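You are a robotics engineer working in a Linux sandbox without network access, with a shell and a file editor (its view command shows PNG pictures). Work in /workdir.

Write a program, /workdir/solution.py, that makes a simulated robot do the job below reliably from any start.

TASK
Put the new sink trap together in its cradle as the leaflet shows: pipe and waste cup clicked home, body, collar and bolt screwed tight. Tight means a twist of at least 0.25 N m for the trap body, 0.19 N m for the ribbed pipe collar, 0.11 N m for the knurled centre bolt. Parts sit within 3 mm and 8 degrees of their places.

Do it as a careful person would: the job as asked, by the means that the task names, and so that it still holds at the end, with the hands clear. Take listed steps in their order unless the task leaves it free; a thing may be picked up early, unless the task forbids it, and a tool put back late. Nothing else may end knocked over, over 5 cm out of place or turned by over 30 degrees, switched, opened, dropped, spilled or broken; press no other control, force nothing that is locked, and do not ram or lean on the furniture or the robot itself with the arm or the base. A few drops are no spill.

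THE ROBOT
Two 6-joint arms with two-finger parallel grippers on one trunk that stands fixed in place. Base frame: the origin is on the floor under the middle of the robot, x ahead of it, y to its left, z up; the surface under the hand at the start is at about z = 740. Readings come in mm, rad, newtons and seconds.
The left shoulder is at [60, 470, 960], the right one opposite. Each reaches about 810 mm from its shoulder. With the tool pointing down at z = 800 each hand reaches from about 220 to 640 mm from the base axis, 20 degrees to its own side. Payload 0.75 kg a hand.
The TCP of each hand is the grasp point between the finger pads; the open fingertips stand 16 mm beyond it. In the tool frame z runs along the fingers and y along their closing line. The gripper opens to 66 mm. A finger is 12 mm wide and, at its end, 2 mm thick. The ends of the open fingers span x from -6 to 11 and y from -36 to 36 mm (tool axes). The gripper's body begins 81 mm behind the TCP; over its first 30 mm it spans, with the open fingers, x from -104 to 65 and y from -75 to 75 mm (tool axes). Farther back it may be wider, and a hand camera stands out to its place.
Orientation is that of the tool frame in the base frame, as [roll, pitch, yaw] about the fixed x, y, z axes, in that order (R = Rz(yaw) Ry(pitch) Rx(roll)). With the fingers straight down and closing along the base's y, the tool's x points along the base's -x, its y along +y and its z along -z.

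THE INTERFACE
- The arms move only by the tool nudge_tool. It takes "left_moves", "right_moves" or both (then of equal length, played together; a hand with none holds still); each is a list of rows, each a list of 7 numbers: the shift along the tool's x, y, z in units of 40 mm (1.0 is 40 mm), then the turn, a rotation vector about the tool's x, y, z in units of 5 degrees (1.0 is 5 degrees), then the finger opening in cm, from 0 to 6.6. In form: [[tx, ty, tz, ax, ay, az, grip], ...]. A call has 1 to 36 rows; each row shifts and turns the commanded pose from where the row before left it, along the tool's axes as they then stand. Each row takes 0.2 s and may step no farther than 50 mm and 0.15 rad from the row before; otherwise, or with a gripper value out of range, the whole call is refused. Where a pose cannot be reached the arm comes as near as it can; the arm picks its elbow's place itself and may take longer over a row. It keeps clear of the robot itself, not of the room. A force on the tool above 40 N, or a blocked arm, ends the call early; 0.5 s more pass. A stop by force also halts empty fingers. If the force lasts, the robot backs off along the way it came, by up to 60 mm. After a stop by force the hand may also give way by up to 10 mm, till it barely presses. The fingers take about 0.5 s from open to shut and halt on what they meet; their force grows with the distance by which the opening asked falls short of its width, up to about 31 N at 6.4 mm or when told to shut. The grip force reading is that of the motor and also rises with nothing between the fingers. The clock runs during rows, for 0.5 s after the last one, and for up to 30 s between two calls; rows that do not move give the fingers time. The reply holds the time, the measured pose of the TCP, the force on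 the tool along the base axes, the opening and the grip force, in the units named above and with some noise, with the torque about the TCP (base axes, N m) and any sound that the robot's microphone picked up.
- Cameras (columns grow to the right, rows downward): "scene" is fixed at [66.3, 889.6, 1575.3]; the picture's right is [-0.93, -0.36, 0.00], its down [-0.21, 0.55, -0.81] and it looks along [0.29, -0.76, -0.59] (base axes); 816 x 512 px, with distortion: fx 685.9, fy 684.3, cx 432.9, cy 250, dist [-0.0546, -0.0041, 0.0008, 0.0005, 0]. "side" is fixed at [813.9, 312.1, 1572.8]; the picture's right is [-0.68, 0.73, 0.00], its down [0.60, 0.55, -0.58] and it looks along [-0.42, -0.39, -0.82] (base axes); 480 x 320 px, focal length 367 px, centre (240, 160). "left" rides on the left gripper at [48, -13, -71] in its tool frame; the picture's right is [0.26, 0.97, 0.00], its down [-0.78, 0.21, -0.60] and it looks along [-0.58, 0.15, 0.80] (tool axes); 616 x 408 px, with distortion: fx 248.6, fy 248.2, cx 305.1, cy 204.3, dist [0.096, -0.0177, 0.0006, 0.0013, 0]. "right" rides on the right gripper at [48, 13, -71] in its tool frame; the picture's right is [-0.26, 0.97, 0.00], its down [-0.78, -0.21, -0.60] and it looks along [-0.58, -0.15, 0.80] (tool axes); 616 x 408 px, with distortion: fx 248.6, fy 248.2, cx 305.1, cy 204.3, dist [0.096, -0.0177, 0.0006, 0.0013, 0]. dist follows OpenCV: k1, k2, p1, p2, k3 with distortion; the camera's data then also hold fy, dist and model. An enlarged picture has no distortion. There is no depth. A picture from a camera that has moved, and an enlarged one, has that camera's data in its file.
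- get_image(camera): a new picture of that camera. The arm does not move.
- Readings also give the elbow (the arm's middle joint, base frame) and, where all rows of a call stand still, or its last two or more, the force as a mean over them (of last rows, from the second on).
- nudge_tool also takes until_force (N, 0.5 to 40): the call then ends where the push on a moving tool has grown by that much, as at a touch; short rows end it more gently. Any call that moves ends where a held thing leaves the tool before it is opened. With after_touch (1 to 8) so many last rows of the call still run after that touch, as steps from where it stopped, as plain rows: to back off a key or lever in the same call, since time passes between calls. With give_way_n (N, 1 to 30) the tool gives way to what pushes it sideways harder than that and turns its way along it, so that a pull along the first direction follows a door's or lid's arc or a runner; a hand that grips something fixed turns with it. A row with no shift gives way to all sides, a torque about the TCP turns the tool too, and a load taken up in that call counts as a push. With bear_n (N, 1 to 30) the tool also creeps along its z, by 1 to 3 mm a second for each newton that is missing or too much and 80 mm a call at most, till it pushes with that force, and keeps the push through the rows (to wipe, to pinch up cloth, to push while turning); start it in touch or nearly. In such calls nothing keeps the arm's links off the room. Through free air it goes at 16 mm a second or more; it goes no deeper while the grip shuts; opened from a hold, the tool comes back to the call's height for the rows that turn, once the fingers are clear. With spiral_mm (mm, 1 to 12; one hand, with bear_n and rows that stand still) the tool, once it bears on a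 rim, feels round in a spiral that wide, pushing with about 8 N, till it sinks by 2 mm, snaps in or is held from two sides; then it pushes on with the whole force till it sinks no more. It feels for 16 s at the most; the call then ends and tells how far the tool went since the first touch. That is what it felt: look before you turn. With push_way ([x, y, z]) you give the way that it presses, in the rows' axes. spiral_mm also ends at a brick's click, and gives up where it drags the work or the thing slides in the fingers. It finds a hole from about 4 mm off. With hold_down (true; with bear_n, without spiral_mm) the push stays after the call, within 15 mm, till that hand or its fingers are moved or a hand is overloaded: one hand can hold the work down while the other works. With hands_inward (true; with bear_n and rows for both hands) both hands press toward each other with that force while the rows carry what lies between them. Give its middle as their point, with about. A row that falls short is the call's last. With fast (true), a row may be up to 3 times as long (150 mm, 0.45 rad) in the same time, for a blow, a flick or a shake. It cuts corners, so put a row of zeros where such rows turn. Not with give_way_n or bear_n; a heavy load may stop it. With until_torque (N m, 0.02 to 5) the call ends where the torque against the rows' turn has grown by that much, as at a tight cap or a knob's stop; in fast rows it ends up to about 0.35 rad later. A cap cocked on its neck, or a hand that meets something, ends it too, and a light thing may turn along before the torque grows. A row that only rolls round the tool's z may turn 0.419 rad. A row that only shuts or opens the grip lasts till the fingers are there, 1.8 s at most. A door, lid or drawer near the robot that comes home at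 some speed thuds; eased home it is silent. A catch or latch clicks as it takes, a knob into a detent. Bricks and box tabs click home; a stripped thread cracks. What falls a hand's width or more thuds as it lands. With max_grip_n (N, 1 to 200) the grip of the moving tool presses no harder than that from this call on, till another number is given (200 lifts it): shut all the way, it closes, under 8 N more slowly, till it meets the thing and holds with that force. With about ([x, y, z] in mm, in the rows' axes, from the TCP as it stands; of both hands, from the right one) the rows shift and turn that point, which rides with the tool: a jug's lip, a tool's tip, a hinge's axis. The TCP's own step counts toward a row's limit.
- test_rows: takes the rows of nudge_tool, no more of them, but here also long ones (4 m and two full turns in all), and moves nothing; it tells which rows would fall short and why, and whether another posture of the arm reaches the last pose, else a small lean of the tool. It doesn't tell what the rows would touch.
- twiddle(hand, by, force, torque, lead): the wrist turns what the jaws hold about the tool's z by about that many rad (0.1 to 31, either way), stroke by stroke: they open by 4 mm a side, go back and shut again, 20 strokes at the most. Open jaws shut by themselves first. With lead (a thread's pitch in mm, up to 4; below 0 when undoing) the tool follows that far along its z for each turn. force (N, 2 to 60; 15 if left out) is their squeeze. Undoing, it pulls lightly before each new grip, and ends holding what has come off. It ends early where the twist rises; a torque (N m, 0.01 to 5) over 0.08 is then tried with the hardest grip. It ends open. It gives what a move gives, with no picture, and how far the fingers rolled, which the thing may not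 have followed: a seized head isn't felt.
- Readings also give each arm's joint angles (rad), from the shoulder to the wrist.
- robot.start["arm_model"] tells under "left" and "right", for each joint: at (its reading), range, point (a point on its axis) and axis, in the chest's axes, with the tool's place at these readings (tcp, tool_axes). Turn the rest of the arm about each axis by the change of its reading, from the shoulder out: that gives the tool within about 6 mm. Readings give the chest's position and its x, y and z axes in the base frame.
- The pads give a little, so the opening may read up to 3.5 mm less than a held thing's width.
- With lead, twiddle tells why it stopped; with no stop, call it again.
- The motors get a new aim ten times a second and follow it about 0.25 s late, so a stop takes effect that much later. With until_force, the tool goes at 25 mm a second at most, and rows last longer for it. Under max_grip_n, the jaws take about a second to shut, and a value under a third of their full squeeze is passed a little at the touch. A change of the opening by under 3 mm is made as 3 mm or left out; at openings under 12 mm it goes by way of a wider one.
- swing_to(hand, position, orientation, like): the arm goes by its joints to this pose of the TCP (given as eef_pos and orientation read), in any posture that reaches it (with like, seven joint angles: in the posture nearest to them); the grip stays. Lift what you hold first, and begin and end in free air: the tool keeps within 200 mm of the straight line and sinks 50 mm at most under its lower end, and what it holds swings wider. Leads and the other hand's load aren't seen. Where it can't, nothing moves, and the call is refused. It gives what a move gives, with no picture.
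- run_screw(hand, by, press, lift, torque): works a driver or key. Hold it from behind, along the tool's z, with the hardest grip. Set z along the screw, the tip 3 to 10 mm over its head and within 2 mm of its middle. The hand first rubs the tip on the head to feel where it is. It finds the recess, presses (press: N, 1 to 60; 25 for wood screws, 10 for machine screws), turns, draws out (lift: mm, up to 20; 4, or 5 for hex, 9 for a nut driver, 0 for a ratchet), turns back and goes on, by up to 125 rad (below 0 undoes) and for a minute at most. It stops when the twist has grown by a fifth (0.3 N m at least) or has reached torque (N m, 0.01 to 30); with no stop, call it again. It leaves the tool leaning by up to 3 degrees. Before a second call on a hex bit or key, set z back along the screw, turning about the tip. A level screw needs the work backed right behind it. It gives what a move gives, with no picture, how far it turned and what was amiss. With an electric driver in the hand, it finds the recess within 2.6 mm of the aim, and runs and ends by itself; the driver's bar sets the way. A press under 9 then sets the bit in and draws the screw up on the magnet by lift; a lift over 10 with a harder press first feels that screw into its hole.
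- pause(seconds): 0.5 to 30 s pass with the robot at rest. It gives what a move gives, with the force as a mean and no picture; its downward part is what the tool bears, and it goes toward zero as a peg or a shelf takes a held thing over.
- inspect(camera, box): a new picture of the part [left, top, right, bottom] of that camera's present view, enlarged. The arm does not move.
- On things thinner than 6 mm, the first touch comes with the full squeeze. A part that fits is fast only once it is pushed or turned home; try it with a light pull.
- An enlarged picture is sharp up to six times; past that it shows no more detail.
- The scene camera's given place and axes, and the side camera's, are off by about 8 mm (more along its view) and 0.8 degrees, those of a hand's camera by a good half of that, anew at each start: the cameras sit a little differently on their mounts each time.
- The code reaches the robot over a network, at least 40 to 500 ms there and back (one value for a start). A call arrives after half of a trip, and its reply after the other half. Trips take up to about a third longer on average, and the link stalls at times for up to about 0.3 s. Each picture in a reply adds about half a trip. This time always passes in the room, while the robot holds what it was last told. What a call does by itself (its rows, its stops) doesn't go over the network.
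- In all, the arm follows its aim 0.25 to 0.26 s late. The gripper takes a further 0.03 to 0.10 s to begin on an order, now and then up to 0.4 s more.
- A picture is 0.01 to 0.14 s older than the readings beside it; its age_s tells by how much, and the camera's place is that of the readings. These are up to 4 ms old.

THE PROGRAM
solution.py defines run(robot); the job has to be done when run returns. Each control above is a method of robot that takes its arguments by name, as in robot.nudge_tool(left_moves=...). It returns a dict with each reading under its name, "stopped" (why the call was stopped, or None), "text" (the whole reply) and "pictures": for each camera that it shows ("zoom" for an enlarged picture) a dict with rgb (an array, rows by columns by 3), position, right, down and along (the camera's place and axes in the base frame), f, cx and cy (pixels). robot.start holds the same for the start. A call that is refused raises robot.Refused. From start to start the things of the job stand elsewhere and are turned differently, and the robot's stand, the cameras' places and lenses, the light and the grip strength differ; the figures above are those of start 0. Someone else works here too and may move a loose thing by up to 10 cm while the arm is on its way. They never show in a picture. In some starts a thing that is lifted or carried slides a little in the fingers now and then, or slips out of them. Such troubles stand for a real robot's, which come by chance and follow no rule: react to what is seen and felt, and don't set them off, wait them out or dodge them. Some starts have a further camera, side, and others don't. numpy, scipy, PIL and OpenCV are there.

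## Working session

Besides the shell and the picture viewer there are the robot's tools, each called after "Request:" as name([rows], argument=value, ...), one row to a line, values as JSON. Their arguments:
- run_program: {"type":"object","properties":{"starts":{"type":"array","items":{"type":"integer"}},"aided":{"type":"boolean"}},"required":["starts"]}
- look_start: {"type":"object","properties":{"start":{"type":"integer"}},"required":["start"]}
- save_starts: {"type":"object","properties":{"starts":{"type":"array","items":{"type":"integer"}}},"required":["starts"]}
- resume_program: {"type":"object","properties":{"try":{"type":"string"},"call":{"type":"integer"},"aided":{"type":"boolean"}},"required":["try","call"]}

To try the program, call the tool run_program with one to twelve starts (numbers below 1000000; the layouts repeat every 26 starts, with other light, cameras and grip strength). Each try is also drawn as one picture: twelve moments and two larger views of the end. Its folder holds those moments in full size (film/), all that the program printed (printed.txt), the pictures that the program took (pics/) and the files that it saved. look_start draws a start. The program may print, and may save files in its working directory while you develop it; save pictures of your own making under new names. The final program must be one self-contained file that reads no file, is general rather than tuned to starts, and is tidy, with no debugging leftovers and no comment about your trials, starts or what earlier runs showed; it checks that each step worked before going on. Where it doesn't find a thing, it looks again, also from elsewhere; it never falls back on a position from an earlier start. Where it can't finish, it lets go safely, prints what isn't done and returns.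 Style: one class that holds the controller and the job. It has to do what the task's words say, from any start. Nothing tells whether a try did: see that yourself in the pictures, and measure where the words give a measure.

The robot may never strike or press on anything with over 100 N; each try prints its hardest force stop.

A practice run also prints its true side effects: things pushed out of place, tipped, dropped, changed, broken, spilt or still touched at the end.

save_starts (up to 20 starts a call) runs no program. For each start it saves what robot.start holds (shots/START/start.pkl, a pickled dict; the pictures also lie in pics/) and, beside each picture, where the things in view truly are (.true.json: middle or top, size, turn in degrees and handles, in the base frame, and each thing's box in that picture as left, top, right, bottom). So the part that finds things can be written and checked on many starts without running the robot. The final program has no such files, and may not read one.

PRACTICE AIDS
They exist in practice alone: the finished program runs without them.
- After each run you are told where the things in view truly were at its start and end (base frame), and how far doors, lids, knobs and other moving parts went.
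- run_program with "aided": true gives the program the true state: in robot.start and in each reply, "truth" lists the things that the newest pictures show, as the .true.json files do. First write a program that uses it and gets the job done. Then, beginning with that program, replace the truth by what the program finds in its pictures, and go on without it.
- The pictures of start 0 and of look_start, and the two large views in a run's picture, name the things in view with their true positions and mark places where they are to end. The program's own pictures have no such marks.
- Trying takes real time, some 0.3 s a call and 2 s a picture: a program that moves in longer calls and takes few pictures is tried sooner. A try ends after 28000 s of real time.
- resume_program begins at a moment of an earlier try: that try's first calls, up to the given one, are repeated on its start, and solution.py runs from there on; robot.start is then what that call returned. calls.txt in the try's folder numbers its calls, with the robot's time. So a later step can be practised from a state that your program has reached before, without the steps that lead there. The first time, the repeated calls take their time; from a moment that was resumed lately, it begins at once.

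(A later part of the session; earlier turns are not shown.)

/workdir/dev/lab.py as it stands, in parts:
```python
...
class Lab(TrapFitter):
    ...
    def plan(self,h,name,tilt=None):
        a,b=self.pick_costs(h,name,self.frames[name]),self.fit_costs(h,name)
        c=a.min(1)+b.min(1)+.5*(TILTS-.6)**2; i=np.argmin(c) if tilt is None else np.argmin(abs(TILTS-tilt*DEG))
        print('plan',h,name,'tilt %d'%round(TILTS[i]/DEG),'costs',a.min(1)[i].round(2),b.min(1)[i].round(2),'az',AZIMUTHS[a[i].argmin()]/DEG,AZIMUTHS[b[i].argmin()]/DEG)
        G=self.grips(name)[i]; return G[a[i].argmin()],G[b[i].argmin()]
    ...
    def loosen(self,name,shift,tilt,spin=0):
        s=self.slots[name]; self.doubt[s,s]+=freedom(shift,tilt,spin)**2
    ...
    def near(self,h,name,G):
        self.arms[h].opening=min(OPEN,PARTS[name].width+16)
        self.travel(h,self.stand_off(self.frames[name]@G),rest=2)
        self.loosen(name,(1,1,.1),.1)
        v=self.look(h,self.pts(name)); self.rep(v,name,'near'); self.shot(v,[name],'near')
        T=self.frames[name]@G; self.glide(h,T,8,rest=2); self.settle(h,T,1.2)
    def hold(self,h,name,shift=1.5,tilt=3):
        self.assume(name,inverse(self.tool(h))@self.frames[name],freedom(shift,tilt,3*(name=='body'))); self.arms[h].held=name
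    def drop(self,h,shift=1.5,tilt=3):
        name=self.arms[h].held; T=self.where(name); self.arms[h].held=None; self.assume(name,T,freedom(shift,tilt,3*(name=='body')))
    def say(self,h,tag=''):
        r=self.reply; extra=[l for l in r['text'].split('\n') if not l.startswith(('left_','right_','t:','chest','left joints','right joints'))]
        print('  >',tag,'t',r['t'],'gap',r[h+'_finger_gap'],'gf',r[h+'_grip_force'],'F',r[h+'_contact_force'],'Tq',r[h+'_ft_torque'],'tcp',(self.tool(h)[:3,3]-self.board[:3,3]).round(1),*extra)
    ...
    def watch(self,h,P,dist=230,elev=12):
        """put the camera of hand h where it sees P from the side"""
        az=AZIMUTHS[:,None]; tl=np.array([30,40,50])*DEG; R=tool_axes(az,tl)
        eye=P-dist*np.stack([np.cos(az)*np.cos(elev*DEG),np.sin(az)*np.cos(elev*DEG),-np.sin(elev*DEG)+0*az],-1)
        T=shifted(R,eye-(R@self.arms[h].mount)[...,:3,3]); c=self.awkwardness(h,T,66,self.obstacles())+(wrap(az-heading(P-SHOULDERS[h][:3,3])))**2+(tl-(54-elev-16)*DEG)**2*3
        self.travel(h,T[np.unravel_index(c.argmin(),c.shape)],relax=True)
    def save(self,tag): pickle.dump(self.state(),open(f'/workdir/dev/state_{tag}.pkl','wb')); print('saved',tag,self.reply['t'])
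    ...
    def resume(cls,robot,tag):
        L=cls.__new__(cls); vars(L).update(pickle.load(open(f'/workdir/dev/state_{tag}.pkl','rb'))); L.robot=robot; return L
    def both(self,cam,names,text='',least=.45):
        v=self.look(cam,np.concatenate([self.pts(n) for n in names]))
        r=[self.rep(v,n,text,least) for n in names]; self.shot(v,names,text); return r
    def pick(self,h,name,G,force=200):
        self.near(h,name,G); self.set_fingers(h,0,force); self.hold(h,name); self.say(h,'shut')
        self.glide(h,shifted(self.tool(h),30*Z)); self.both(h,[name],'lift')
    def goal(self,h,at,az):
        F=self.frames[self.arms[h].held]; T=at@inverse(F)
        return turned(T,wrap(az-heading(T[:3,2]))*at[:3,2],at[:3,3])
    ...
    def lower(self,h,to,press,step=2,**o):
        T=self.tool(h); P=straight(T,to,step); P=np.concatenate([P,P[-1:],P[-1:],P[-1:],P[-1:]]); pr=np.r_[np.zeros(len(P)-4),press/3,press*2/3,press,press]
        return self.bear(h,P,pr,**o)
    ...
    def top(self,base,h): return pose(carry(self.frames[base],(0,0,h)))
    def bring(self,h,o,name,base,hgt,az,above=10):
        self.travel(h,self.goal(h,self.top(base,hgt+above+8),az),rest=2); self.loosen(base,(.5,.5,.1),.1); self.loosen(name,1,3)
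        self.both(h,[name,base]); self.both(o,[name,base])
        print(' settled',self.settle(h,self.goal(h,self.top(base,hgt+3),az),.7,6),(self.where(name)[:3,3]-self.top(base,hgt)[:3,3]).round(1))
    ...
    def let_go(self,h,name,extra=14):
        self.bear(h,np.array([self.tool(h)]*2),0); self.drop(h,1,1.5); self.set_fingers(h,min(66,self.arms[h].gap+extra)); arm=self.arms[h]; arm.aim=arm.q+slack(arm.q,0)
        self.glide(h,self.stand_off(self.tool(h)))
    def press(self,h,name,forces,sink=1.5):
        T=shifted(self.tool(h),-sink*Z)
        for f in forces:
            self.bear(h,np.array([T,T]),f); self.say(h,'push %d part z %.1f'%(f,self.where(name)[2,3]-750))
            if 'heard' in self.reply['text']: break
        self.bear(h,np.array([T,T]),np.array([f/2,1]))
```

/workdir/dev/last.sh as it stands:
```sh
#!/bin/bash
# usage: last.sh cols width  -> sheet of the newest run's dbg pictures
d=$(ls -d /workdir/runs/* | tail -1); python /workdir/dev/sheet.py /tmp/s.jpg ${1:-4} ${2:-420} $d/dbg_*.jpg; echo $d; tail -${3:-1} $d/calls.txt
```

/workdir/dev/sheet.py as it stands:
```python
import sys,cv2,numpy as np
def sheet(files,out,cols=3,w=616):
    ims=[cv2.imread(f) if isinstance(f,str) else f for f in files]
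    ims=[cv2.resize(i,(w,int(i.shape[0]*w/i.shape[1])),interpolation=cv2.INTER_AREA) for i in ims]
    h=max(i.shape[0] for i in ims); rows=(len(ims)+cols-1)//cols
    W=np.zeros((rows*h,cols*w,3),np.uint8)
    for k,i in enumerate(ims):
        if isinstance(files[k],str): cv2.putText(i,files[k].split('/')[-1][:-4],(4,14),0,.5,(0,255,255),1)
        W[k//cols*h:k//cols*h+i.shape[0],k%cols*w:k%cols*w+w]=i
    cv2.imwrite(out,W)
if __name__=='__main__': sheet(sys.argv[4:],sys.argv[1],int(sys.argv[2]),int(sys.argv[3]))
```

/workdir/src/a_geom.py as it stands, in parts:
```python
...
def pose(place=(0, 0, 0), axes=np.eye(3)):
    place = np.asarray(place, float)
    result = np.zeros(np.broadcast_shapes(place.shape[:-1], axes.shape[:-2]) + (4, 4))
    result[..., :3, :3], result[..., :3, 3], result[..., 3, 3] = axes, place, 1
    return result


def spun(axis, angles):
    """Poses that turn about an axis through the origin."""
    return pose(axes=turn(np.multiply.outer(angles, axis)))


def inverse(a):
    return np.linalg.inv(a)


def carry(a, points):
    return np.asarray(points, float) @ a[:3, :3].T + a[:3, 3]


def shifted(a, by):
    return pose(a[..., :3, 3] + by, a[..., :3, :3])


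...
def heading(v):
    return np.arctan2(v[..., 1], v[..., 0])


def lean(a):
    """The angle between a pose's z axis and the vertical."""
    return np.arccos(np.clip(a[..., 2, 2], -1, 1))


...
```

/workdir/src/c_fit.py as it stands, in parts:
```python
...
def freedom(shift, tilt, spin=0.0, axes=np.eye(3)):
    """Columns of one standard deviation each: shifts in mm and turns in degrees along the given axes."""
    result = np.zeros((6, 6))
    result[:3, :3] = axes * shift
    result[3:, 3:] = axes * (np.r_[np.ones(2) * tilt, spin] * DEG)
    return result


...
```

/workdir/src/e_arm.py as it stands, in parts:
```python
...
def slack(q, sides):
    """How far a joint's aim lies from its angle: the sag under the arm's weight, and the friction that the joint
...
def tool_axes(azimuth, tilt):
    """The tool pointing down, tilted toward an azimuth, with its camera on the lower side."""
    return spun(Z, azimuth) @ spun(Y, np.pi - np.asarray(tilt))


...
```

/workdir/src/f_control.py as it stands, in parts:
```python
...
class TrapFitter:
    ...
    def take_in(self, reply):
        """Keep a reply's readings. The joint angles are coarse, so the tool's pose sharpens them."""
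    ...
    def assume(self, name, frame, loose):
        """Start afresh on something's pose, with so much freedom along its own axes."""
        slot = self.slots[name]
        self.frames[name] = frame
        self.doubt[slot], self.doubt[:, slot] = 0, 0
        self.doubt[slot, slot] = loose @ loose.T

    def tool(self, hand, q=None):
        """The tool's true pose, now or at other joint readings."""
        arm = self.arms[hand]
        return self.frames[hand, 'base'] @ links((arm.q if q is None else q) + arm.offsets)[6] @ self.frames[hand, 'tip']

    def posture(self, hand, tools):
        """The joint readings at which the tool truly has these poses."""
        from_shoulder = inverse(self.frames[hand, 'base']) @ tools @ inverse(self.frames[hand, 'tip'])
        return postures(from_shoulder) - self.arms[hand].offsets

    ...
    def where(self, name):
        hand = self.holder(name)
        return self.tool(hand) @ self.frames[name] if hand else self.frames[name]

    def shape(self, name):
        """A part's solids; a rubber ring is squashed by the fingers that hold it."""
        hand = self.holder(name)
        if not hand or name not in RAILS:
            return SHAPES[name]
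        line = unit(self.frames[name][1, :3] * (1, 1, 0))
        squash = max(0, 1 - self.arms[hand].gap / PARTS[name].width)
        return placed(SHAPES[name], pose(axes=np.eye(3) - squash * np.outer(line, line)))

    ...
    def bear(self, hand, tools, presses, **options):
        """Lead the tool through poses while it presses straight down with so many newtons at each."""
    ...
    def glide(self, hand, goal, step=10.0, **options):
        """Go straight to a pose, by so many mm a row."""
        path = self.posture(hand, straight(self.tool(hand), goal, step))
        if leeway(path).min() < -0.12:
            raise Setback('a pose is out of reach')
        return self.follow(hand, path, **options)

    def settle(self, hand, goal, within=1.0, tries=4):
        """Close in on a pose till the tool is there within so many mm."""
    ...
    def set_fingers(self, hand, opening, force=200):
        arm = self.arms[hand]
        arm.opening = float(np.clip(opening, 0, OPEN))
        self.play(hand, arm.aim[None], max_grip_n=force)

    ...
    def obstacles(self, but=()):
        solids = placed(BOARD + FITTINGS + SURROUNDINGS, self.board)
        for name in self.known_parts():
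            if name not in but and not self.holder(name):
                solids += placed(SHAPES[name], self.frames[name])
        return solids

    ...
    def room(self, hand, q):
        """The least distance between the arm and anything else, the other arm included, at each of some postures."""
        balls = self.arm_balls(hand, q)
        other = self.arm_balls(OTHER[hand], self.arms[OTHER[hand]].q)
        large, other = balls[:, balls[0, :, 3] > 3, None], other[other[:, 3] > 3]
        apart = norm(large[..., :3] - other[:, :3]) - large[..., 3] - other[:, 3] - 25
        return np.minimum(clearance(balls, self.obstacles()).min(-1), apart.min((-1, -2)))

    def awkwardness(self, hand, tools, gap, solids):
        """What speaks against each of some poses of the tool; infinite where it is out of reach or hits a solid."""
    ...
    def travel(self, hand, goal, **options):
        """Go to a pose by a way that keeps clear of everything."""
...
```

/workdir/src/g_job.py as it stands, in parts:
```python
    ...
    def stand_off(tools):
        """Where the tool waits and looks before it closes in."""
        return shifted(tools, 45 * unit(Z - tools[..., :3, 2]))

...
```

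Request:
resume_program(try="032_start0", call=382)

```text
start 0: the program ran to its end; ended at 642 s after 33 calls; force stops 0; side effects: none; picture: runs/033_start0/film.png
truly, at the start (base frame, mm): red bowl seal middle [400.0, 135.0, 761.0], turned -90.0 degrees; blue pipe washer middle [535.0, 155.0, 762.0], turned -90.0 degrees; black waste gasket middle [395.0, -180.0, 761.0], turned -90.0 degrees; waste flange middle [432.0, -384.0, 752.0], turned 83.0 degrees; domed stopper middle [621.0, -272.0, 761.0], turned 25.0 degrees; trap body middle [351.0, 257.0, 790.0], turned 91.0 degrees; tail pipe middle [581.0, 76.0, 797.0], turned -137.0 degrees; ribbed pipe collar middle [489.0, -90.0, 761.0], turned -108.0 degrees; waste cup middle [511.0, 87.0, 773.0], turned -76.0 degrees; knurled centre bolt middle [635.0, 23.0, 770.0], turned -77.0 degrees; trap bowl middle [525.0, -5.0, 778.0], turned -90.0 degrees; teal trap board middle [480.0, -5.0, 755.0], turned -90.0 degrees
truly, at the end (base frame, mm): red bowl seal middle [525.0, -6.0, 792.0], turned -137.0 degrees; blue pipe washer middle [525.0, -5.0, 877.0], turned -122.0 degrees; black waste gasket middle [395.0, -180.0, 761.0], turned -90.0 degrees; waste flange middle [432.0, -384.0, 752.0], turned 82.0 degrees; domed stopper middle [621.0, -272.0, 761.0], turned 25.0 degrees; trap body middle [523.0, 10.0, 834.0], turned 97.0 degrees; tail pipe middle [525.0, -5.0, 872.0], turned -127.0 degrees; ribbed pipe collar middle [525.0, -5.0, 874.0], turned -103.0 degrees; waste cup middle [517.0, 84.0, 773.0], turned -81.0 degrees; knurled centre bolt middle [635.0, 23.0, 770.0], turned -77.0 degrees; trap bowl middle [525.0, -5.0, 778.0], turned -91.0 degrees; teal trap board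 middle [480.0, -5.0, 755.0], turned -90.0 degrees; leaflet middle [762.0, -7.0, 873.0], turned -91.0 degrees
[0.02, 0.01, -0.07] tcp [-11.7  88.4  44.1]
  see cup lift left 0.17 n154 st5.0 at [-11.2  85.1  33.1] tilt [-0.8  0.5] 
  see cup  left 0.19 n134 st3.8 at [  1.3   4.2 190.4] tilt [0.3 0.2] 
  see pipe  left 0.89 n34 st1.1 at [ 0.1 -1.5 74. ] tilt [0.  0.1] 
  see cup  right 0.09 n356 st1.6 at [  1.    4.3 190.2] tilt [0.3 0.2] 
  see pipe  right 0.79 n141 st1.7 at [ 0.2 -1.5 74. ] tilt [0.  0.1] 
 settled True [ 0.3 -0.5  2.8]
saved cup0 619.6
  > in 166.2 t 622.1 gap 0.0 gf 23.6 F [0.4, -0.3, -0.9] Tq [-0.05, -0.04, -0.02] tcp [  2.7  -0.2 210.3]
  > in 147.3 t 624.9 gap 0.0 gf 23.8 F [-1.3, 0.8, 1.5] Tq [-0.03, -0.03, 0.0] tcp [  0.7   0.2 191.4]
  see cup  right 0.16 n367 st5.2 at [ -0.5  -0.7 147.3] tilt [ 0.4 -0.4] 
  see pipe  right 0.00 n0 st0.0 at [ 0.2 -1.5 74. ] tilt [0.  0.1] 
saved cup1 624.9
  > push 2 part z 139.4 t 626.3 gap 0.0 gf 23.7 F [-1.6, 1.4, 0.0] Tq [-0.03, -0.02, 0.0] tcp [  0.2   0.7 183.5]
  > push 4 part z 137.9 t 627.2 gap 0.0 gf 23.1 F [4.5, -4.4, -0.1] Tq [0.05, 0.0, 0.01] tcp [ -0.9   1.7 182. ]
  > push 6 part z 134.8 t 628.2 gap 0.0 gf 24.2 F [3.4, -4.6, 1.0] Tq [0.05, 0.12, 0.03] tcp [ -2.1   3.2 178.9]
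  > push 8 part z 136.1 t 629.2 gap 0.0 gf 23.1 F [2.1, -2.1, -0.5] Tq [0.07, 0.04, 0.01] tcp [ -3.1   2.9 180.2]
  > push 10 part z 136.1 t 630.3 gap 0.0 gf 23.4 F [3.0, -2.3, 0.0] Tq [-0.05, -0.02, 0.0] tcp [ -2.8   3.4 180.3]
  > push 12 part z 135.4 t 631.3 gap 0.0 gf 23.7 F [0.6, -0.2, 3.5] Tq [-0.03, -0.08, 0.02] tcp [ -3.1   4.1 179.5]
  > push 14 part z 135.6 t 632.3 gap 0.0 gf 23.7 F [4.1, -3.8, 7.4] Tq [0.04, -0.06, 0.02] tcp [ -3.7   4.6 179.7]
  > push 16 part z 135.6 t 633.3 gap 0.0 gf 24.0 F [4.7, -4.2, 9.7] Tq [-0.04, -0.06, -0.04] tcp [ -3.5   6.3 179.7]
  > push 18 part z 135.8 t 634.2 gap 0.0 gf 23.5 F [5.0, -5.5, 11.6] Tq [0.12, 0.02, 0.0] tcp [ -5.1   8.  179.9]
  > push 20 part z 135.9 t 635.2 gap 0.0 gf 23.8 F [4.9, -3.7, 16.1] Tq [0.08, -0.06, 0.01] tcp [ -5.5   8.5 179.9]
  > push 22 part z 136.0 t 636.2 gap 0.0 gf 22.9 F [-1.9, 1.4, 19.9] Tq [0.05, -0.1, -0.02] tcp [ -5.7   9.1 180. ]
  > push 24 part z 136.0 t 637.2 gap 0.0 gf 23.5 F [-0.8, 1.6, 23.1] Tq [0.05, -0.14, -0.03] tcp [ -5.7   9.3 180. ]
  see pipe  right 0.00 n0 st0.0 at [ 0.2 -1.5 74. ] tilt [0.  0.1] 
  see cup  right 0.17 n447 st6.9 at [  0.4  -2.1 139.1] tilt [ 0.7 -0.7] 
  see pipe  left 0.83 n37 st0.0 at [ 0.1 -1.5 73.8] tilt [-0.   0.1] 
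  see cup  left 0.16 n401 st4.4 at [  0.4  -2.1 139.1] tilt [ 0.7 -0.7] 
saved cup2 641.9
```

```bash
cd /workdir; head -5 runs/033_start0/printed.txt; dev/last.sh 3 520
```

```text
plan left cup tilt 40 costs 0.89 0.14 az 285.0 315.0
  see cup near left 0.82 n462 st2.5 at [-13.   87.8  -0. ] tilt [-0.  -0.1] 
  > shut t 607.7 gap 56.8 gf 31.3 F [-2.3, 0.7, 0.9] Tq [0.02, 0.01, -0.07] tcp [-11.7  88.4  44.1]
  see cup lift left 0.17 n154 st5.0 at [-11.2  85.1  33.1] tilt [-0.8  0.5] 
  see cup  left 0.19 n134 st3.8 at [  1.3   4.2 190.4] tilt [0.3 0.2] 
/workdir/runs/033_start0
415 642.2 s inspect
```

View /tmp/s.jpg

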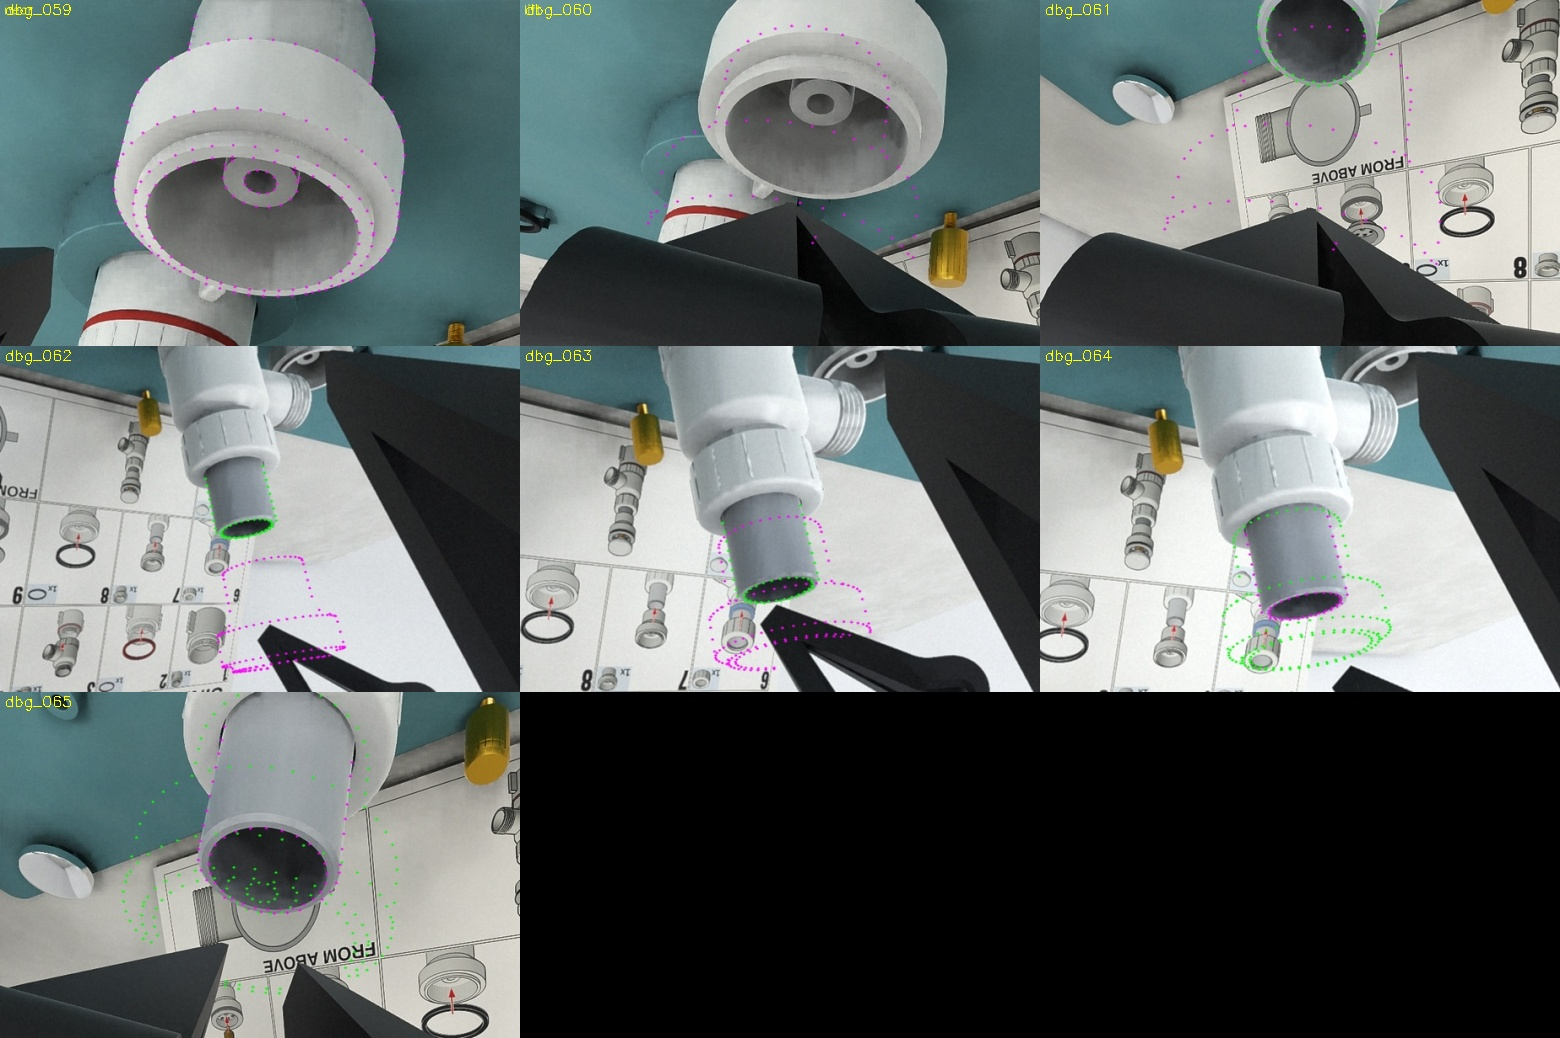

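```bash
cd /workdir; cat > solution.py <<'E'
import sys; sys.path.insert(0,'/workdir/dev')
from lab import *
def run(robot):
    L=Lab.resume(robot,'collar2'); name='cup'
    L.assume(name,pose((511,84,750)),freedom((2,2,.1),.1))
    h,o='left','right'
    L.watch(o,L.board[:3,3]+180*Z,260,15)
    G,G2=L.plan(h,name,40); L.near(h,name,G); L.say(h); L.both(h,[name]); L.set_fingers(h,0); L.hold(h,name); L.say(h,'shut'); L.both(h,[name])
    T=L.tool(h)
    for z in (3,8,15,30):
        L.glide(h,shifted(T,z*Z)); L.say(h); L.loosen(name,2,2); L.both(h,[name]); print(L.frames[name][:3,3])
E
```

```text
(no output)
```

Request:
resume_program(try="032_start0", call=382)

```text
start 0: the program ran to its end; ended at 614 s after 15 calls; force stops 0; side effects: trap cup is still touched; picture: runs/034_start0/film.png
truly, at the start (base frame, mm): red bowl seal middle [400.0, 135.0, 761.0], turned -90.0 degrees; blue pipe washer middle [535.0, 155.0, 762.0], turned -90.0 degrees; black waste gasket middle [395.0, -180.0, 761.0], turned -90.0 degrees; waste flange middle [432.0, -384.0, 752.0], turned 83.0 degrees; domed stopper middle [621.0, -272.0, 761.0], turned 25.0 degrees; trap body middle [351.0, 257.0, 790.0], turned 91.0 degrees; tail pipe middle [581.0, 76.0, 797.0], turned -137.0 degrees; ribbed pipe collar middle [489.0, -90.0, 761.0], turned -108.0 degrees; waste cup middle [511.0, 87.0, 773.0], turned -76.0 degrees; knurled centre bolt middle [635.0, 23.0, 770.0], turned -77.0 degrees; trap bowl middle [525.0, -5.0, 778.0], turned -90.0 degrees; teal trap board middle [480.0, -5.0, 755.0], turned -90.0 degrees
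truly, at the end (base frame, mm): red bowl seal middle [525.0, -6.0, 792.0], turned -137.0 degrees; black waste gasket middle [395.0, -180.0, 761.0], turned -90.0 degrees; waste flange middle [432.0, -384.0, 752.0], turned 82.0 degrees; domed stopper middle [621.0, -272.0, 761.0], turned 25.0 degrees; trap body middle [523.0, 9.0, 834.0], turned 97.0 degrees; tail pipe middle [525.0, -5.0, 872.0], turned -127.0 degrees; ribbed pipe collar middle [525.0, -5.0, 874.0], turned -104.0 degrees; waste cup middle [513.0, 84.0, 804.0], turned -79.0 degrees; knurled centre bolt middle [635.0, 23.0, 770.0], turned -77.0 degrees; trap bowl middle [525.0, -5.0, 778.0], turned -92.0 degrees; teal trap board middle [480.0, -5.0, 755.0], turned -90.0 degrees; leaflet middle [762.0, -7.0, 873.0], turned -91.0 degrees
plan left cup tilt 40 costs 0.89 0.14 az 285.0 315.0
  see cup near left 0.82 n458 st3.2 at [-12.9  87.7  -0. ] tilt [-0.  -0.1] 
  >  t 606.0 gap 65.8 gf 0.0 F [-3.7, 2.3, 1.1] Tq [0.04, 0.04, -0.07] tcp [-13.   89.2  44.1]
  see cup  left 0.84 n413 st2.4 at [-12.8  87.5  -0. ] tilt [ 0.  -0.1] 
  > shut t 608.1 gap 56.8 gf 31.5 F [-2.1, 1.5, 0.9] Tq [0.04, -0.03, 0.02] tcp [-12.1  87.7  43.9]
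  see cup  left 0.87 n406 st0.6 at [-11.9  87.2   0.6] tilt [-0.2 -0.2] 
  >  t 609.4 gap 56.8 gf 31.0 F [-1.4, 0.2, -2.7] Tq [0.01, -0.05, 0.08] tcp [-14.2  87.1  43.7]
  see cup  left 0.84 n405 st0.0 at [-14.4  86.7   0.4] tilt [ 0.2 -0.2] 
[27.53 -0.11 33.44]
  >  t 610.8 gap 56.8 gf 31.1 F [4.8, -3.2, -2.5] Tq [0.0, 0.07, -0.03] tcp [-11.9  87.4  53. ]
  see cup  left 0.83 n405 st0.0 at [-11.4  86.7   9.6] tilt [-0.6  0.1] 
[27.54 -0.11 33.44]
  >  t 612.2 gap 56.8 gf 31.3 F [0.0, -0.2, -2.9] Tq [-0.03, -0.04, 0.07] tcp [-11.7  88.3  58.4]
  see cup  left 0.83 n405 st0.0 at [-11.6  87.7  15. ] tilt [-0.2 -0.2] 
[27.55 -0.12 33.44]
  >  t 613.7 gap 56.8 gf 30.5 F [0.2, 0.7, -3.2] Tq [-0.01, -0.06, 0.08] tcp [-11.9  87.8  73.7]
  see cup  left 0.82 n405 st0.0 at [-11.8  87.3  30.4] tilt [-0.1 -0.3] 
[27.54 -0.12 33.45]
```

```bash
cd /workdir; cat > solution.py <<'E'
import sys; sys.path.insert(0,'/workdir/dev')
from lab import *
def run(robot):
    L=Lab.resume(robot,'collar2'); name='cup'
    L.assume(name,pose((511,84,750)),freedom((2,2,.1),.1))
    h,o='left','right'
    L.watch(o,L.board[:3,3]+180*Z,260,15)
    G,G2=L.plan(h,name,40); L.pick(h,name,G); az=-45*DEG; L.say(h); print(L.reply['stopped'])
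    if L.arms[h].gap<50: return
    L.bring(h,o,name,'pipe',95,az); L.save('cup0')
    L.lower(h,L.goal(h,L.top('pipe',88),az),0); L.say(h,'in %.1f'%(L.where(name)[2,3]-750))
    L.lower(h,L.goal(h,L.top('pipe',79),az),2); L.say(h,'in %.1f'%(L.where(name)[2,3]-750)); L.loosen(name,1,2); L.both(o,[name,'pipe']); L.save('cup1')
    L.press(h,name,[2,4,6,8,10,12,14,16,18,20,22,24])
    L.let_go(h,name); L.loosen(name,2,1); L.loosen('pipe',1,.3); L.both(o,['pipe',name]); L.both(h,['pipe',name]); L.save('cup2')
E
```

```text
(no output)
```

Request:
resume_program(try="032_start0", call=382)

```text
start 0: the program ran to its end; ended at 645 s after 34 calls; force stops 0; side effects: none; picture: runs/035_start0/film.png
truly, at the start (base frame, mm): red bowl seal middle [400.0, 135.0, 761.0], turned -90.0 degrees; blue pipe washer middle [535.0, 155.0, 762.0], turned -90.0 degrees; black waste gasket middle [395.0, -180.0, 761.0], turned -90.0 degrees; waste flange middle [432.0, -384.0, 752.0], turned 83.0 degrees; domed stopper middle [621.0, -272.0, 761.0], turned 25.0 degrees; trap body middle [351.0, 257.0, 790.0], turned 91.0 degrees; tail pipe middle [581.0, 76.0, 797.0], turned -137.0 degrees; ribbed pipe collar middle [489.0, -90.0, 761.0], turned -108.0 degrees; waste cup middle [511.0, 87.0, 773.0], turned -76.0 degrees; knurled centre bolt middle [635.0, 23.0, 770.0], turned -77.0 degrees; trap bowl middle [525.0, -5.0, 778.0], turned -90.0 degrees; teal trap board middle [480.0, -5.0, 755.0], turned -90.0 degrees
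truly, at the end (base frame, mm): red bowl seal middle [525.0, -6.0, 792.0], turned -137.0 degrees; blue pipe washer middle [525.0, -5.0, 877.0], turned -122.0 degrees; black waste gasket middle [395.0, -180.0, 761.0], turned -90.0 degrees; waste flange middle [432.0, -384.0, 752.0], turned 82.0 degrees; domed stopper middle [621.0, -272.0, 761.0], turned 25.0 degrees; trap body middle [523.0, 9.0, 834.0], turned 97.0 degrees; tail pipe middle [525.0, -5.0, 872.0], turned -127.0 degrees; ribbed pipe collar middle [525.0, -5.0, 874.0], turned -103.0 degrees; waste cup middle [525.0, -5.0, 925.0], turned -53.0 degrees; knurled centre bolt middle [635.0, 23.0, 770.0], turned -77.0 degrees; trap bowl middle [525.0, -5.0, 778.0], turned -91.0 degrees; teal trap board middle [480.0, -5.0, 755.0], turned -90.0 degrees; leaflet middle [762.0, -7.0, 873.0], turned -91.0 degrees
plan left cup tilt 40 costs 0.89 0.14 az 285.0 315.0
  see cup near left 0.82 n462 st3.0 at [-12.9  87.7  -0. ] tilt [-0.  -0.1] 
  > shut t 610.0 gap 56.8 gf 30.8 F [1.9, -1.6, -0.4] Tq [-0.01, -0.06, 0.08] tcp [-14.7  90.   43.8]
  see cup lift left 0.82 n401 st0.9 at [-16.6  86.9  29.4] tilt [ 0.5 -0.4] 
  >  t 611.6 gap 56.8 gf 31.0 F [0.2, 0.0, -2.8] Tq [-0.04, -0.08, 0.06] tcp [-16.8  89.   73.2]
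None
  see cup  left 0.72 n392 st0.1 at [  0.7   1.1 199.8] tilt [-0.6  0.5] 
  see pipe  left 0.94 n38 st1.5 at [ 0.1 -1.6 74. ] tilt [0.  0.1] 
  see cup  right 0.54 n284 st0.7 at [  0.4   1.3 199.5] tilt [-0.5  0.5] 
  see pipe  right 0.74 n143 st3.8 at [ 0.1 -1.7 74. ] tilt [0.  0.1] 
 settled False [ 0.1 -0.4  2.3]
saved cup0 626.4
  > in 163.7 t 629.0 gap 56.3 gf 29.8 F [0.5, -0.5, 0.9] Tq [0.06, 0.09, -0.01] tcp [ -0.4   1.4 207.7]
  > in 152.5 t 631.5 gap 56.3 gf 29.9 F [-0.8, 1.5, 5.8] Tq [-0.04, 0.01, -0.02] tcp [ -2.1   0.6 196.5]
  see cup  right 0.63 n275 st0.3 at [ -0.7  -1.5 152.4] tilt [-0.3 -0.3] 
  see pipe  right 0.61 n17 st0.2 at [ 0.1 -1.6 74. ] tilt [0.  0.1] 
saved cup1 631.5
  > push 2 part z 152.4 t 632.9 gap 56.3 gf 29.5 F [2.2, -0.9, 7.2] Tq [0.08, 0.14, 0.0] tcp [ -2.    0.4 196.5]
  > push 4 part z 152.3 t 633.9 gap 56.3 gf 29.5 F [1.5, -0.6, 11.3] Tq [-0.03, -0.02, -0.04] tcp [ -1.9   0.4 196.4]
  > push 6 part z 152.4 t 634.8 gap 56.3 gf 29.3 F [2.5, -2.2, 12.4] Tq [-0.24, -0.23, -0.05] tcp [ -2.3   1.  196.5]
  > push 8 part z 152.4 t 635.8 gap 56.3 gf 29.9 F [5.4, -5.3, 14.2] Tq [-0.09, -0.12, -0.01] tcp [ -2.5   1.2 196.5]
  > push 10 part z 152.5 t 636.8 gap 56.3 gf 29.1 F [0.2, -0.7, 14.2] Tq [-0.21, -0.28, 0.02] tcp [ -3.    1.8 196.6]
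  > push 12 part z 152.6 t 637.8 gap 56.3 gf 29.3 F [-0.4, 0.8, 15.4] Tq [-0.25, -0.26, 0.03] tcp [ -3.8   2.9 196.7]
  > push 14 part z 152.1 t 638.8 gap 56.3 gf 29.1 F [7.9, -6.9, 21.8] Tq [0.01, -0.2, 0.08] tcp [ -4.4   4.3 196.2] heard: snap
  see pipe  right 0.63 n15 st0.1 at [ 0.1 -1.6 74. ] tilt [0.  0.1] 
  see cup  right 0.65 n445 st0.2 at [ -0.6  -2.  151.4] tilt [ 0.1 -0.3] 
  see pipe  left 0.00 n0 st0.0 at [ 0.1 -1.7 74. ] tilt [0.  0.1] 
  see cup  left 0.78 n464 st1.5 at [ -0.3  -1.6 151.1] tilt [ 0.1 -0.2] 
saved cup2 644.3
```

```bash
cd /workdir; tail -1 runs/035_start0/calls.txt; python - <<'E'
s=open('src/f_control.py').read()
s=s.replace("if not hand or name not in RAILS:","if not hand or name not in RAILS or self.arms[hand].gap < 20:")
open('src/f_control.py','w').write(s)
E
cat > solution.py <<'E'
import sys; sys.path.insert(0,'/workdir/dev')
from lab import *
def run(robot):
    L=Lab.resume(robot,'cup2'); name='gasket'; h,o='right','left'
    L.watch(o,L.board[:3,3]+195*Z,200,25)
    PARTS[name].width=1; L.arms[h].opening=16
    G=spun(Z,AZIMUTHS)@pose((0,27.3,0))@tool_axes(0,35*DEG)@pose((-8,0,-16))
    c=L.awkwardness(h,L.frames[name]@G,16,L.obstacles([name])); print(c.round(1)); G=G[c.argmin()]
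    L.near(h,name,G); L.settle(h,L.frames[name]@G,.7); L.set_fingers(h,0); L.hold(h,name); L.say(h,'shut'); L.both(h,[name])
    L.glide(h,shifted(L.tool(h),30*Z)); L.loosen(name,1,3); L.both(h,[name],'lift'); print(carry(inverse(L.frames[name]),(8,0,16))); L.say(h)
    az=45*DEG
    L.bring(h,o,name,'cup',47,az); print(carry(inverse(L.frames[name]),(8,0,16))); L.say(h); L.save('gasket0')
    L.lower(h,L.goal(h,L.top('cup',45),az),1); L.say(h,'in %.1f'%(L.where(name)[2,3]-750)); L.loosen(name,.5,3); L.both(h,[name,'cup']); L.both(o,[name,'cup'])
    L.bear(h,L.tool(h)[None],0); L.drop(h,1,2); L.set_fingers(h,12); L.say(h); L.arms[h].aim=L.arms[h].q+slack(L.arms[h].q,0); L.glide(h,shifted(L.tool(h),25*Z)); L.take_in(robot.pause(seconds=2))
    L.loosen(name,1.5,3); L.both(o,[name,'cup']); L.both(h,[name,'cup']); L.save('gasket1')
E
```

```text
416 644.6 s inspect
```

Request:
resume_program(try="035_start0", call=416)

```text
start 0: the program ran to its end; ended at 681 s after 27 calls; force stops 0; side effects: trap bowl tipped; picture: runs/036_start0/film.png
truly, at the start (base frame, mm): red bowl seal middle [400.0, 135.0, 761.0], turned -90.0 degrees; blue pipe washer middle [535.0, 155.0, 762.0], turned -90.0 degrees; black waste gasket middle [395.0, -180.0, 761.0], turned -90.0 degrees; waste flange middle [432.0, -384.0, 752.0], turned 83.0 degrees; domed stopper middle [621.0, -272.0, 761.0], turned 25.0 degrees; trap body middle [351.0, 257.0, 790.0], turned 91.0 degrees; tail pipe middle [581.0, 76.0, 797.0], turned -137.0 degrees; ribbed pipe collar middle [489.0, -90.0, 761.0], turned -108.0 degrees; waste cup middle [511.0, 87.0, 773.0], turned -76.0 degrees; knurled centre bolt middle [635.0, 23.0, 770.0], turned -77.0 degrees; trap bowl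 middle [525.0, -5.0, 778.0], turned -90.0 degrees; teal trap board middle [480.0, -5.0, 755.0], turned -90.0 degrees
truly, at the end (base frame, mm): red bowl seal middle [460.0, 99.0, 779.0], turned 155.0 degrees; black waste gasket middle [525.0, -5.0, 757.0], turned -136.0 degrees; waste flange middle [432.0, -384.0, 752.0], turned 82.0 degrees; domed stopper middle [621.0, -272.0, 761.0], turned 25.0 degrees; trap body middle [492.0, 130.0, 783.0], turned -26.0 degrees; tail pipe middle [495.0, 170.0, 779.0], turned 155.0 degrees; ribbed pipe collar middle [496.0, 172.0, 779.0], turned 155.0 degrees; waste cup middle [518.0, 218.0, 779.0], turned 154.0 degrees; knurled centre bolt middle [635.0, 23.0, 770.0], turned -77.0 degrees; trap bowl middle [455.0, 86.0, 780.0], turned 155.0 degrees; teal trap board middle [480.0, -5.0, 755.0], turned -90.0 degrees; leaflet middle [762.0, -7.0, 873.0], turned -91.0 degrees
[inf inf inf inf inf inf inf inf inf inf 1.4 0.9 0.7 0.8 inf inf 1.2 inf inf inf inf inf inf inf inf inf inf inf inf inf inf inf inf inf 2.1 1.5 1.3 1.3 inf
 inf 1.4 inf inf inf inf inf inf inf]
  see gasket near right 0.54 n242 st1.3 at [-129.8 -175.8    9. ] tilt [ 0. -0.] 
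  > shut t 656.2 gap 3.8 gf 30.6 F [-0.5, 0.4, 3.0] Tq [-0.1, -0.09, -0.05] tcp [-157.4 -179.    26.3]
  see gasket  right 0.56 n140 st0.5 at [-130.  -176.2    9.6] tilt [-1.6 -0.3] 
  see gasket lift right 0.37 n140 st0.0 at [-131.4 -177.5   38.2] tilt [-1.3 -0.2] 
[-27.46  -0.1   -0.24]
  >  t 658.0 gap 3.8 gf 30.9 F [0.7, 0.9, -2.6] Tq [-0.03, -0.1, -0.09] tcp [-158.7 -180.3   55. ]
  see gasket  right 0.83 n144 st0.3 at [  0.5  -3.7 216.5] tilt [1.3 1.4] 
  see cup  right 0.14 n418 st3.9 at [ -0.2  -1.5 151.1] tilt [ 0.1 -0.2] 
  see gasket  left 0.90 n150 st0.9 at [  0.5  -3.4 216.3] tilt [1.5 1.3] 
  see cup  left 0.04 n421 st0.6 at [ -0.2  -1.5 151.1] tilt [ 0.1 -0.2] 
 settled False [0.2 0.5 4.5]
[-27.65   0.21   0.08]
  >  t 671.6 gap 3.8 gf 30.4 F [-0.3, 0.1, -2.6] Tq [0.08, -0.11, -0.01] tcp [-20.3  16.7 220.5]
saved gasket0 671.6
  > in 194.1 t 674.0 gap 3.8 gf 30.9 F [0.4, 0.6, 0.3] Tq [0.04, 0.03, 0.01] tcp [-20.5  14.2 211.7]
  see gasket  right 0.88 n109 st0.1 at [ -0.1  -4.1 194. ] tilt [0.1 0.5] 
  see cup  right 0.15 n261 st4.8 at [ -0.2  -1.5 151.1] tilt [ 0.1 -0.2] 
  see gasket  left 0.95 n76 st0.5 at [ -0.2  -4.  194.1] tilt [0.3 0.5] 
  see cup  left 0.19 n289 st5.4 at [ -0.2  -1.5 151.1] tilt [ 0.1 -0.2] 
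  >  t 676.4 gap 11.6 gf 0.0 F [1.3, 2.4, 1.7] Tq [-0.06, 0.09, 0.0] tcp [-20.6  13.8 210.8] heard: thud
  see gasket  left 0.01 n127 st0.1 at [ -0.3  -4.1 193.9] tilt [0.3 0.5] 
  see cup  left 0.06 n381 st0.2 at [ -0.2  -1.5 151.1] tilt [ 0.1 -0.2] 
  see gasket  right 0.04 n172 st0.6 at [ -0.3  -4.1 193.9] tilt [0.3 0.5] 
  see cup  right 0.09 n416 st2.1 at [ -0.2  -1.5 151.1] tilt [ 0.1 -0.2] 
saved gasket1 680.4
```

```bash
cd /workdir; dev/last.sh 3 520; ls runs/036_start0/film
```

```text
/workdir/runs/036_start0
443 680.7 s inspect
00_594s.png
01_594s.png
02_625s.png
03_625s.png
04_625s.png
05_625s.png
06_664s.png
07_664s.png
08_664s.png
09_664s.png
10_681s.png
11_681s.png
```

View /workdir/runs/036_start0/film.png

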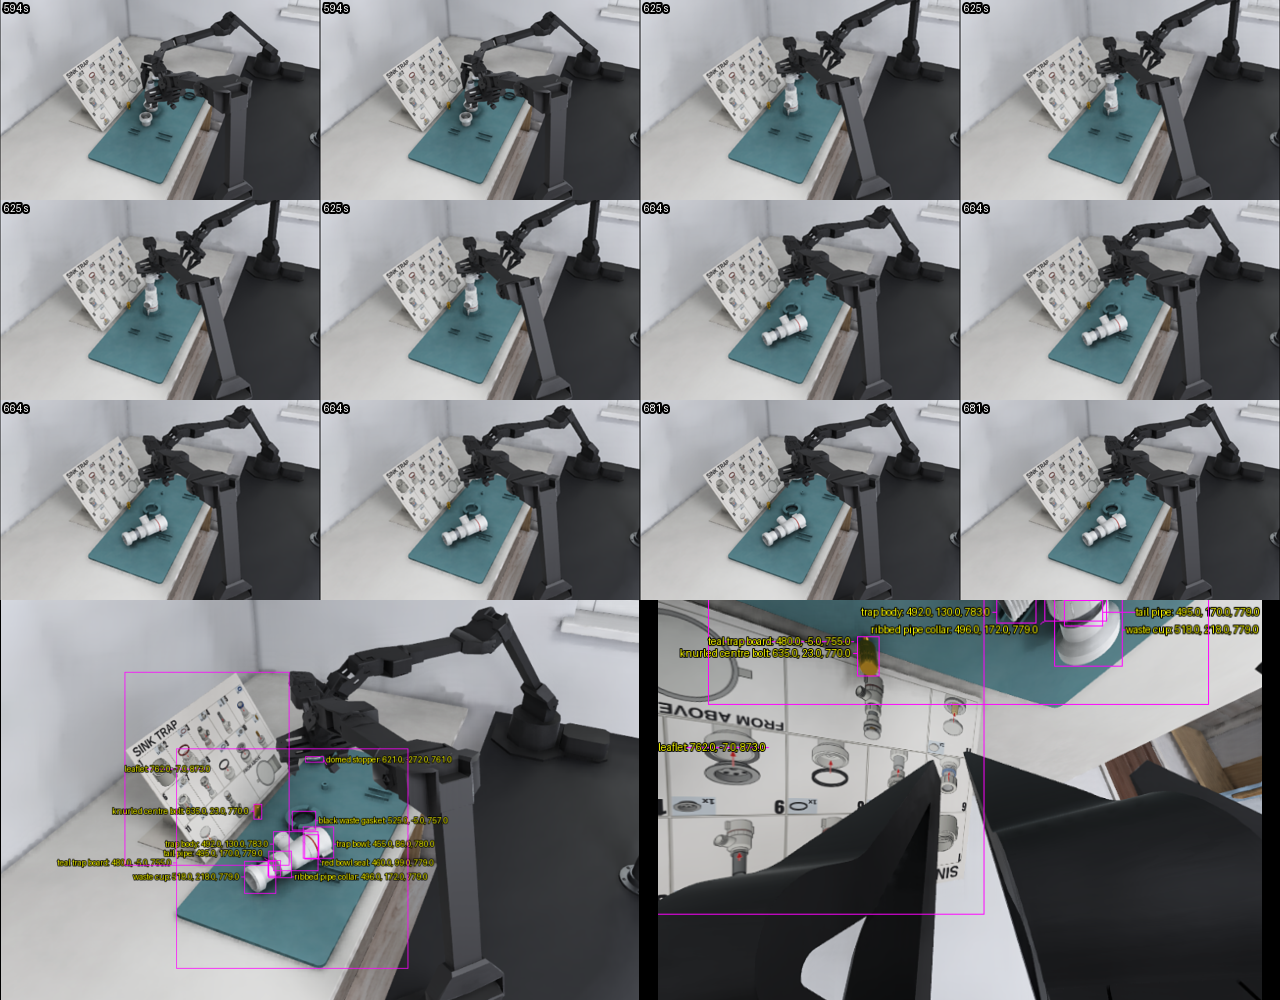

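```bash
cd /workdir; sed -n 414,430p runs/036_start0/calls.txt; cat > /tmp/t.py <<'E'
import sys; sys.path.insert(0,'/workdir/dev')
from lab import *
L=Lab.resume(None,'cup2')
def follow(h,path,**o):
    T=L.tool(h,path); print(np.c_[T[:,:3,3]-L.board[:3,3],heading(T[:,:3,2])/DEG,180-lean(T)/DEG,L.room(h,path)].round(1)); L.arms[h].q=path[-1]; return True
L.follow=follow
print(L.tool('left')[:3,3]-L.board[:3,3], L.room('left',L.arms['left'].q[None]),L.tool('right')[:3,3]-L.board[:3,3])
L.watch('left',L.board[:3,3]+195*Z,200,25)
name='gasket';h='right'
G=spun(Z,AZIMUTHS)@pose((0,27.3,0))@tool_axes(0,35*DEG)@pose((-8,0,-16))
L.travel(h,L.stand_off(L.frames[name]@G[12]))
L2=Lab.resume(None,'gasket0')
L.arms[h].q=L.posture(h,shifted(L.frames[name]@G[12],30*Z)); L.arms[h].held=name; L.frames[name]=L2.frames[name]; L.arms[h].gap=4
L.travel(h,L.goal(h,L.top('cup',47+18),45*DEG))
E
python /tmp/t.py
```

```text
414 644.1 s nudge_tool
415 644.2 s inspect
416 644.4 s inspect
417 646.6 s nudge_tool
418 651.7 s nudge_tool
419 651.8 s inspect
420 654.1 s nudge_tool
421 655.3 s nudge_tool
422 656.2 s nudge_tool
423 656.3 s inspect
424 658.0 s nudge_tool
425 658.1 s inspect
426 663.7 s nudge_tool
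427 663.8 s inspect
428 664.1 s inspect
429 665.7 s nudge_tool
430 666.9 s nudge_tool
[-14.39   7.5  228.39] [15.43] [-114.26 -134.39  214.47]
[[-25.1  26.  231.4 -44.5  37.   25.5]
 [-37.1  45.1 233.8 -44.6  34.7  37.4]
 [-50.4  64.7 235.5 -44.7  32.3  54.2]
 [-64.9  84.8 236.4 -45.   30.   60. ]]
[[-117.1 -137.2  203.9   48.3   28.9   60. ]
 [-120.  -140.   193.8   51.6   27.9   60. ]
 [-122.9 -142.8  184.1   55.1   27.1   60. ]
 [-125.8 -145.6  174.8   58.8   26.5   60. ]
 [-128.7 -148.3  166.    62.5   26.1   60. ]
 [-131.5 -151.   157.5   66.1   25.9   60. ]
 [-134.3 -153.7  149.4   69.7   25.9   60. ]
 [-136.9 -156.4  141.6   73.    26.1   60. ]
 [-139.5 -159.1  134.2   76.2   26.4   60. ]
 [-142.  -161.8  127.1   79.    26.9   60. ]
 [-144.3 -164.5  120.4   81.4   27.5   60. ]
 [-146.4 -167.2  113.9   83.6   28.2   60. ]
 [-148.4 -169.9  107.7   85.4   29.    60. ]
 [-150.2 -172.7  101.7   86.9   29.8   60. ]
 [-151.8 -175.5   95.9   88.1   30.7   60. ]
 [-153.3 -178.4   90.3   88.9   31.5   57.1]
 [-154.5 -181.4   84.9   89.6   32.4   52.1]
 [-155.6 -184.5   79.7   89.9   33.3   47.3]
 [-156.5 -187.8   74.6   90.1   34.2   42.7]
 [-157.3 -191.2   69.6   90.    35.    38.4]]
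[[-156.9 -176.6   73.7   90.1   35.2   45.5]
 [-156.9 -176.6   90.4   90.2   35.2   60. ]
 [-157.3 -177.6  106.7   90.    35.    60. ]
 [-147.8 -167.   111.1   89.8   34.4   60. ]
 [-138.5 -156.4  115.5   89.3   33.8   60. ]
 [-129.4 -145.8  120.2   88.5   33.2   60. ]
 [-120.6 -135.2  124.9   87.5   32.6   60. ]
 [-111.9 -124.6  129.9   86.2   31.9   60. ]
 [-103.5 -114.1  135.1   84.5   31.3   60. ]
 [ -95.3 -103.6  140.5   82.5   30.8   60. ]
 [ -87.4  -93.1  146.3   80.2   30.3   58.4]
 [ -79.6  -82.6  152.3   77.6   30.    46.7]
 [ -72.2  -72.2  158.6   74.6   29.8   36.1]
 [ -65.   -61.9  165.3   71.4   29.7   27. ]
 [ -58.1  -51.6  172.4   68.1   29.9   19.3]
 [ -51.5  -41.4  179.8   64.6   30.2    9.6]
 [ -45.3  -31.4  187.7   61.    30.8   -1.6]
 [ -39.5  -21.4  196.    57.5   31.6   -1.8]
 [ -34.1  -11.7  204.8   54.1   32.7   -6.5]
 [ -29.1   -2.2  214.    50.9   33.9   -2.4]
 [ -24.6    7.1  223.7   47.8   35.4   -8.8]
 [ -20.6   16.2  233.8   45.    37.1  -14. ]]
```

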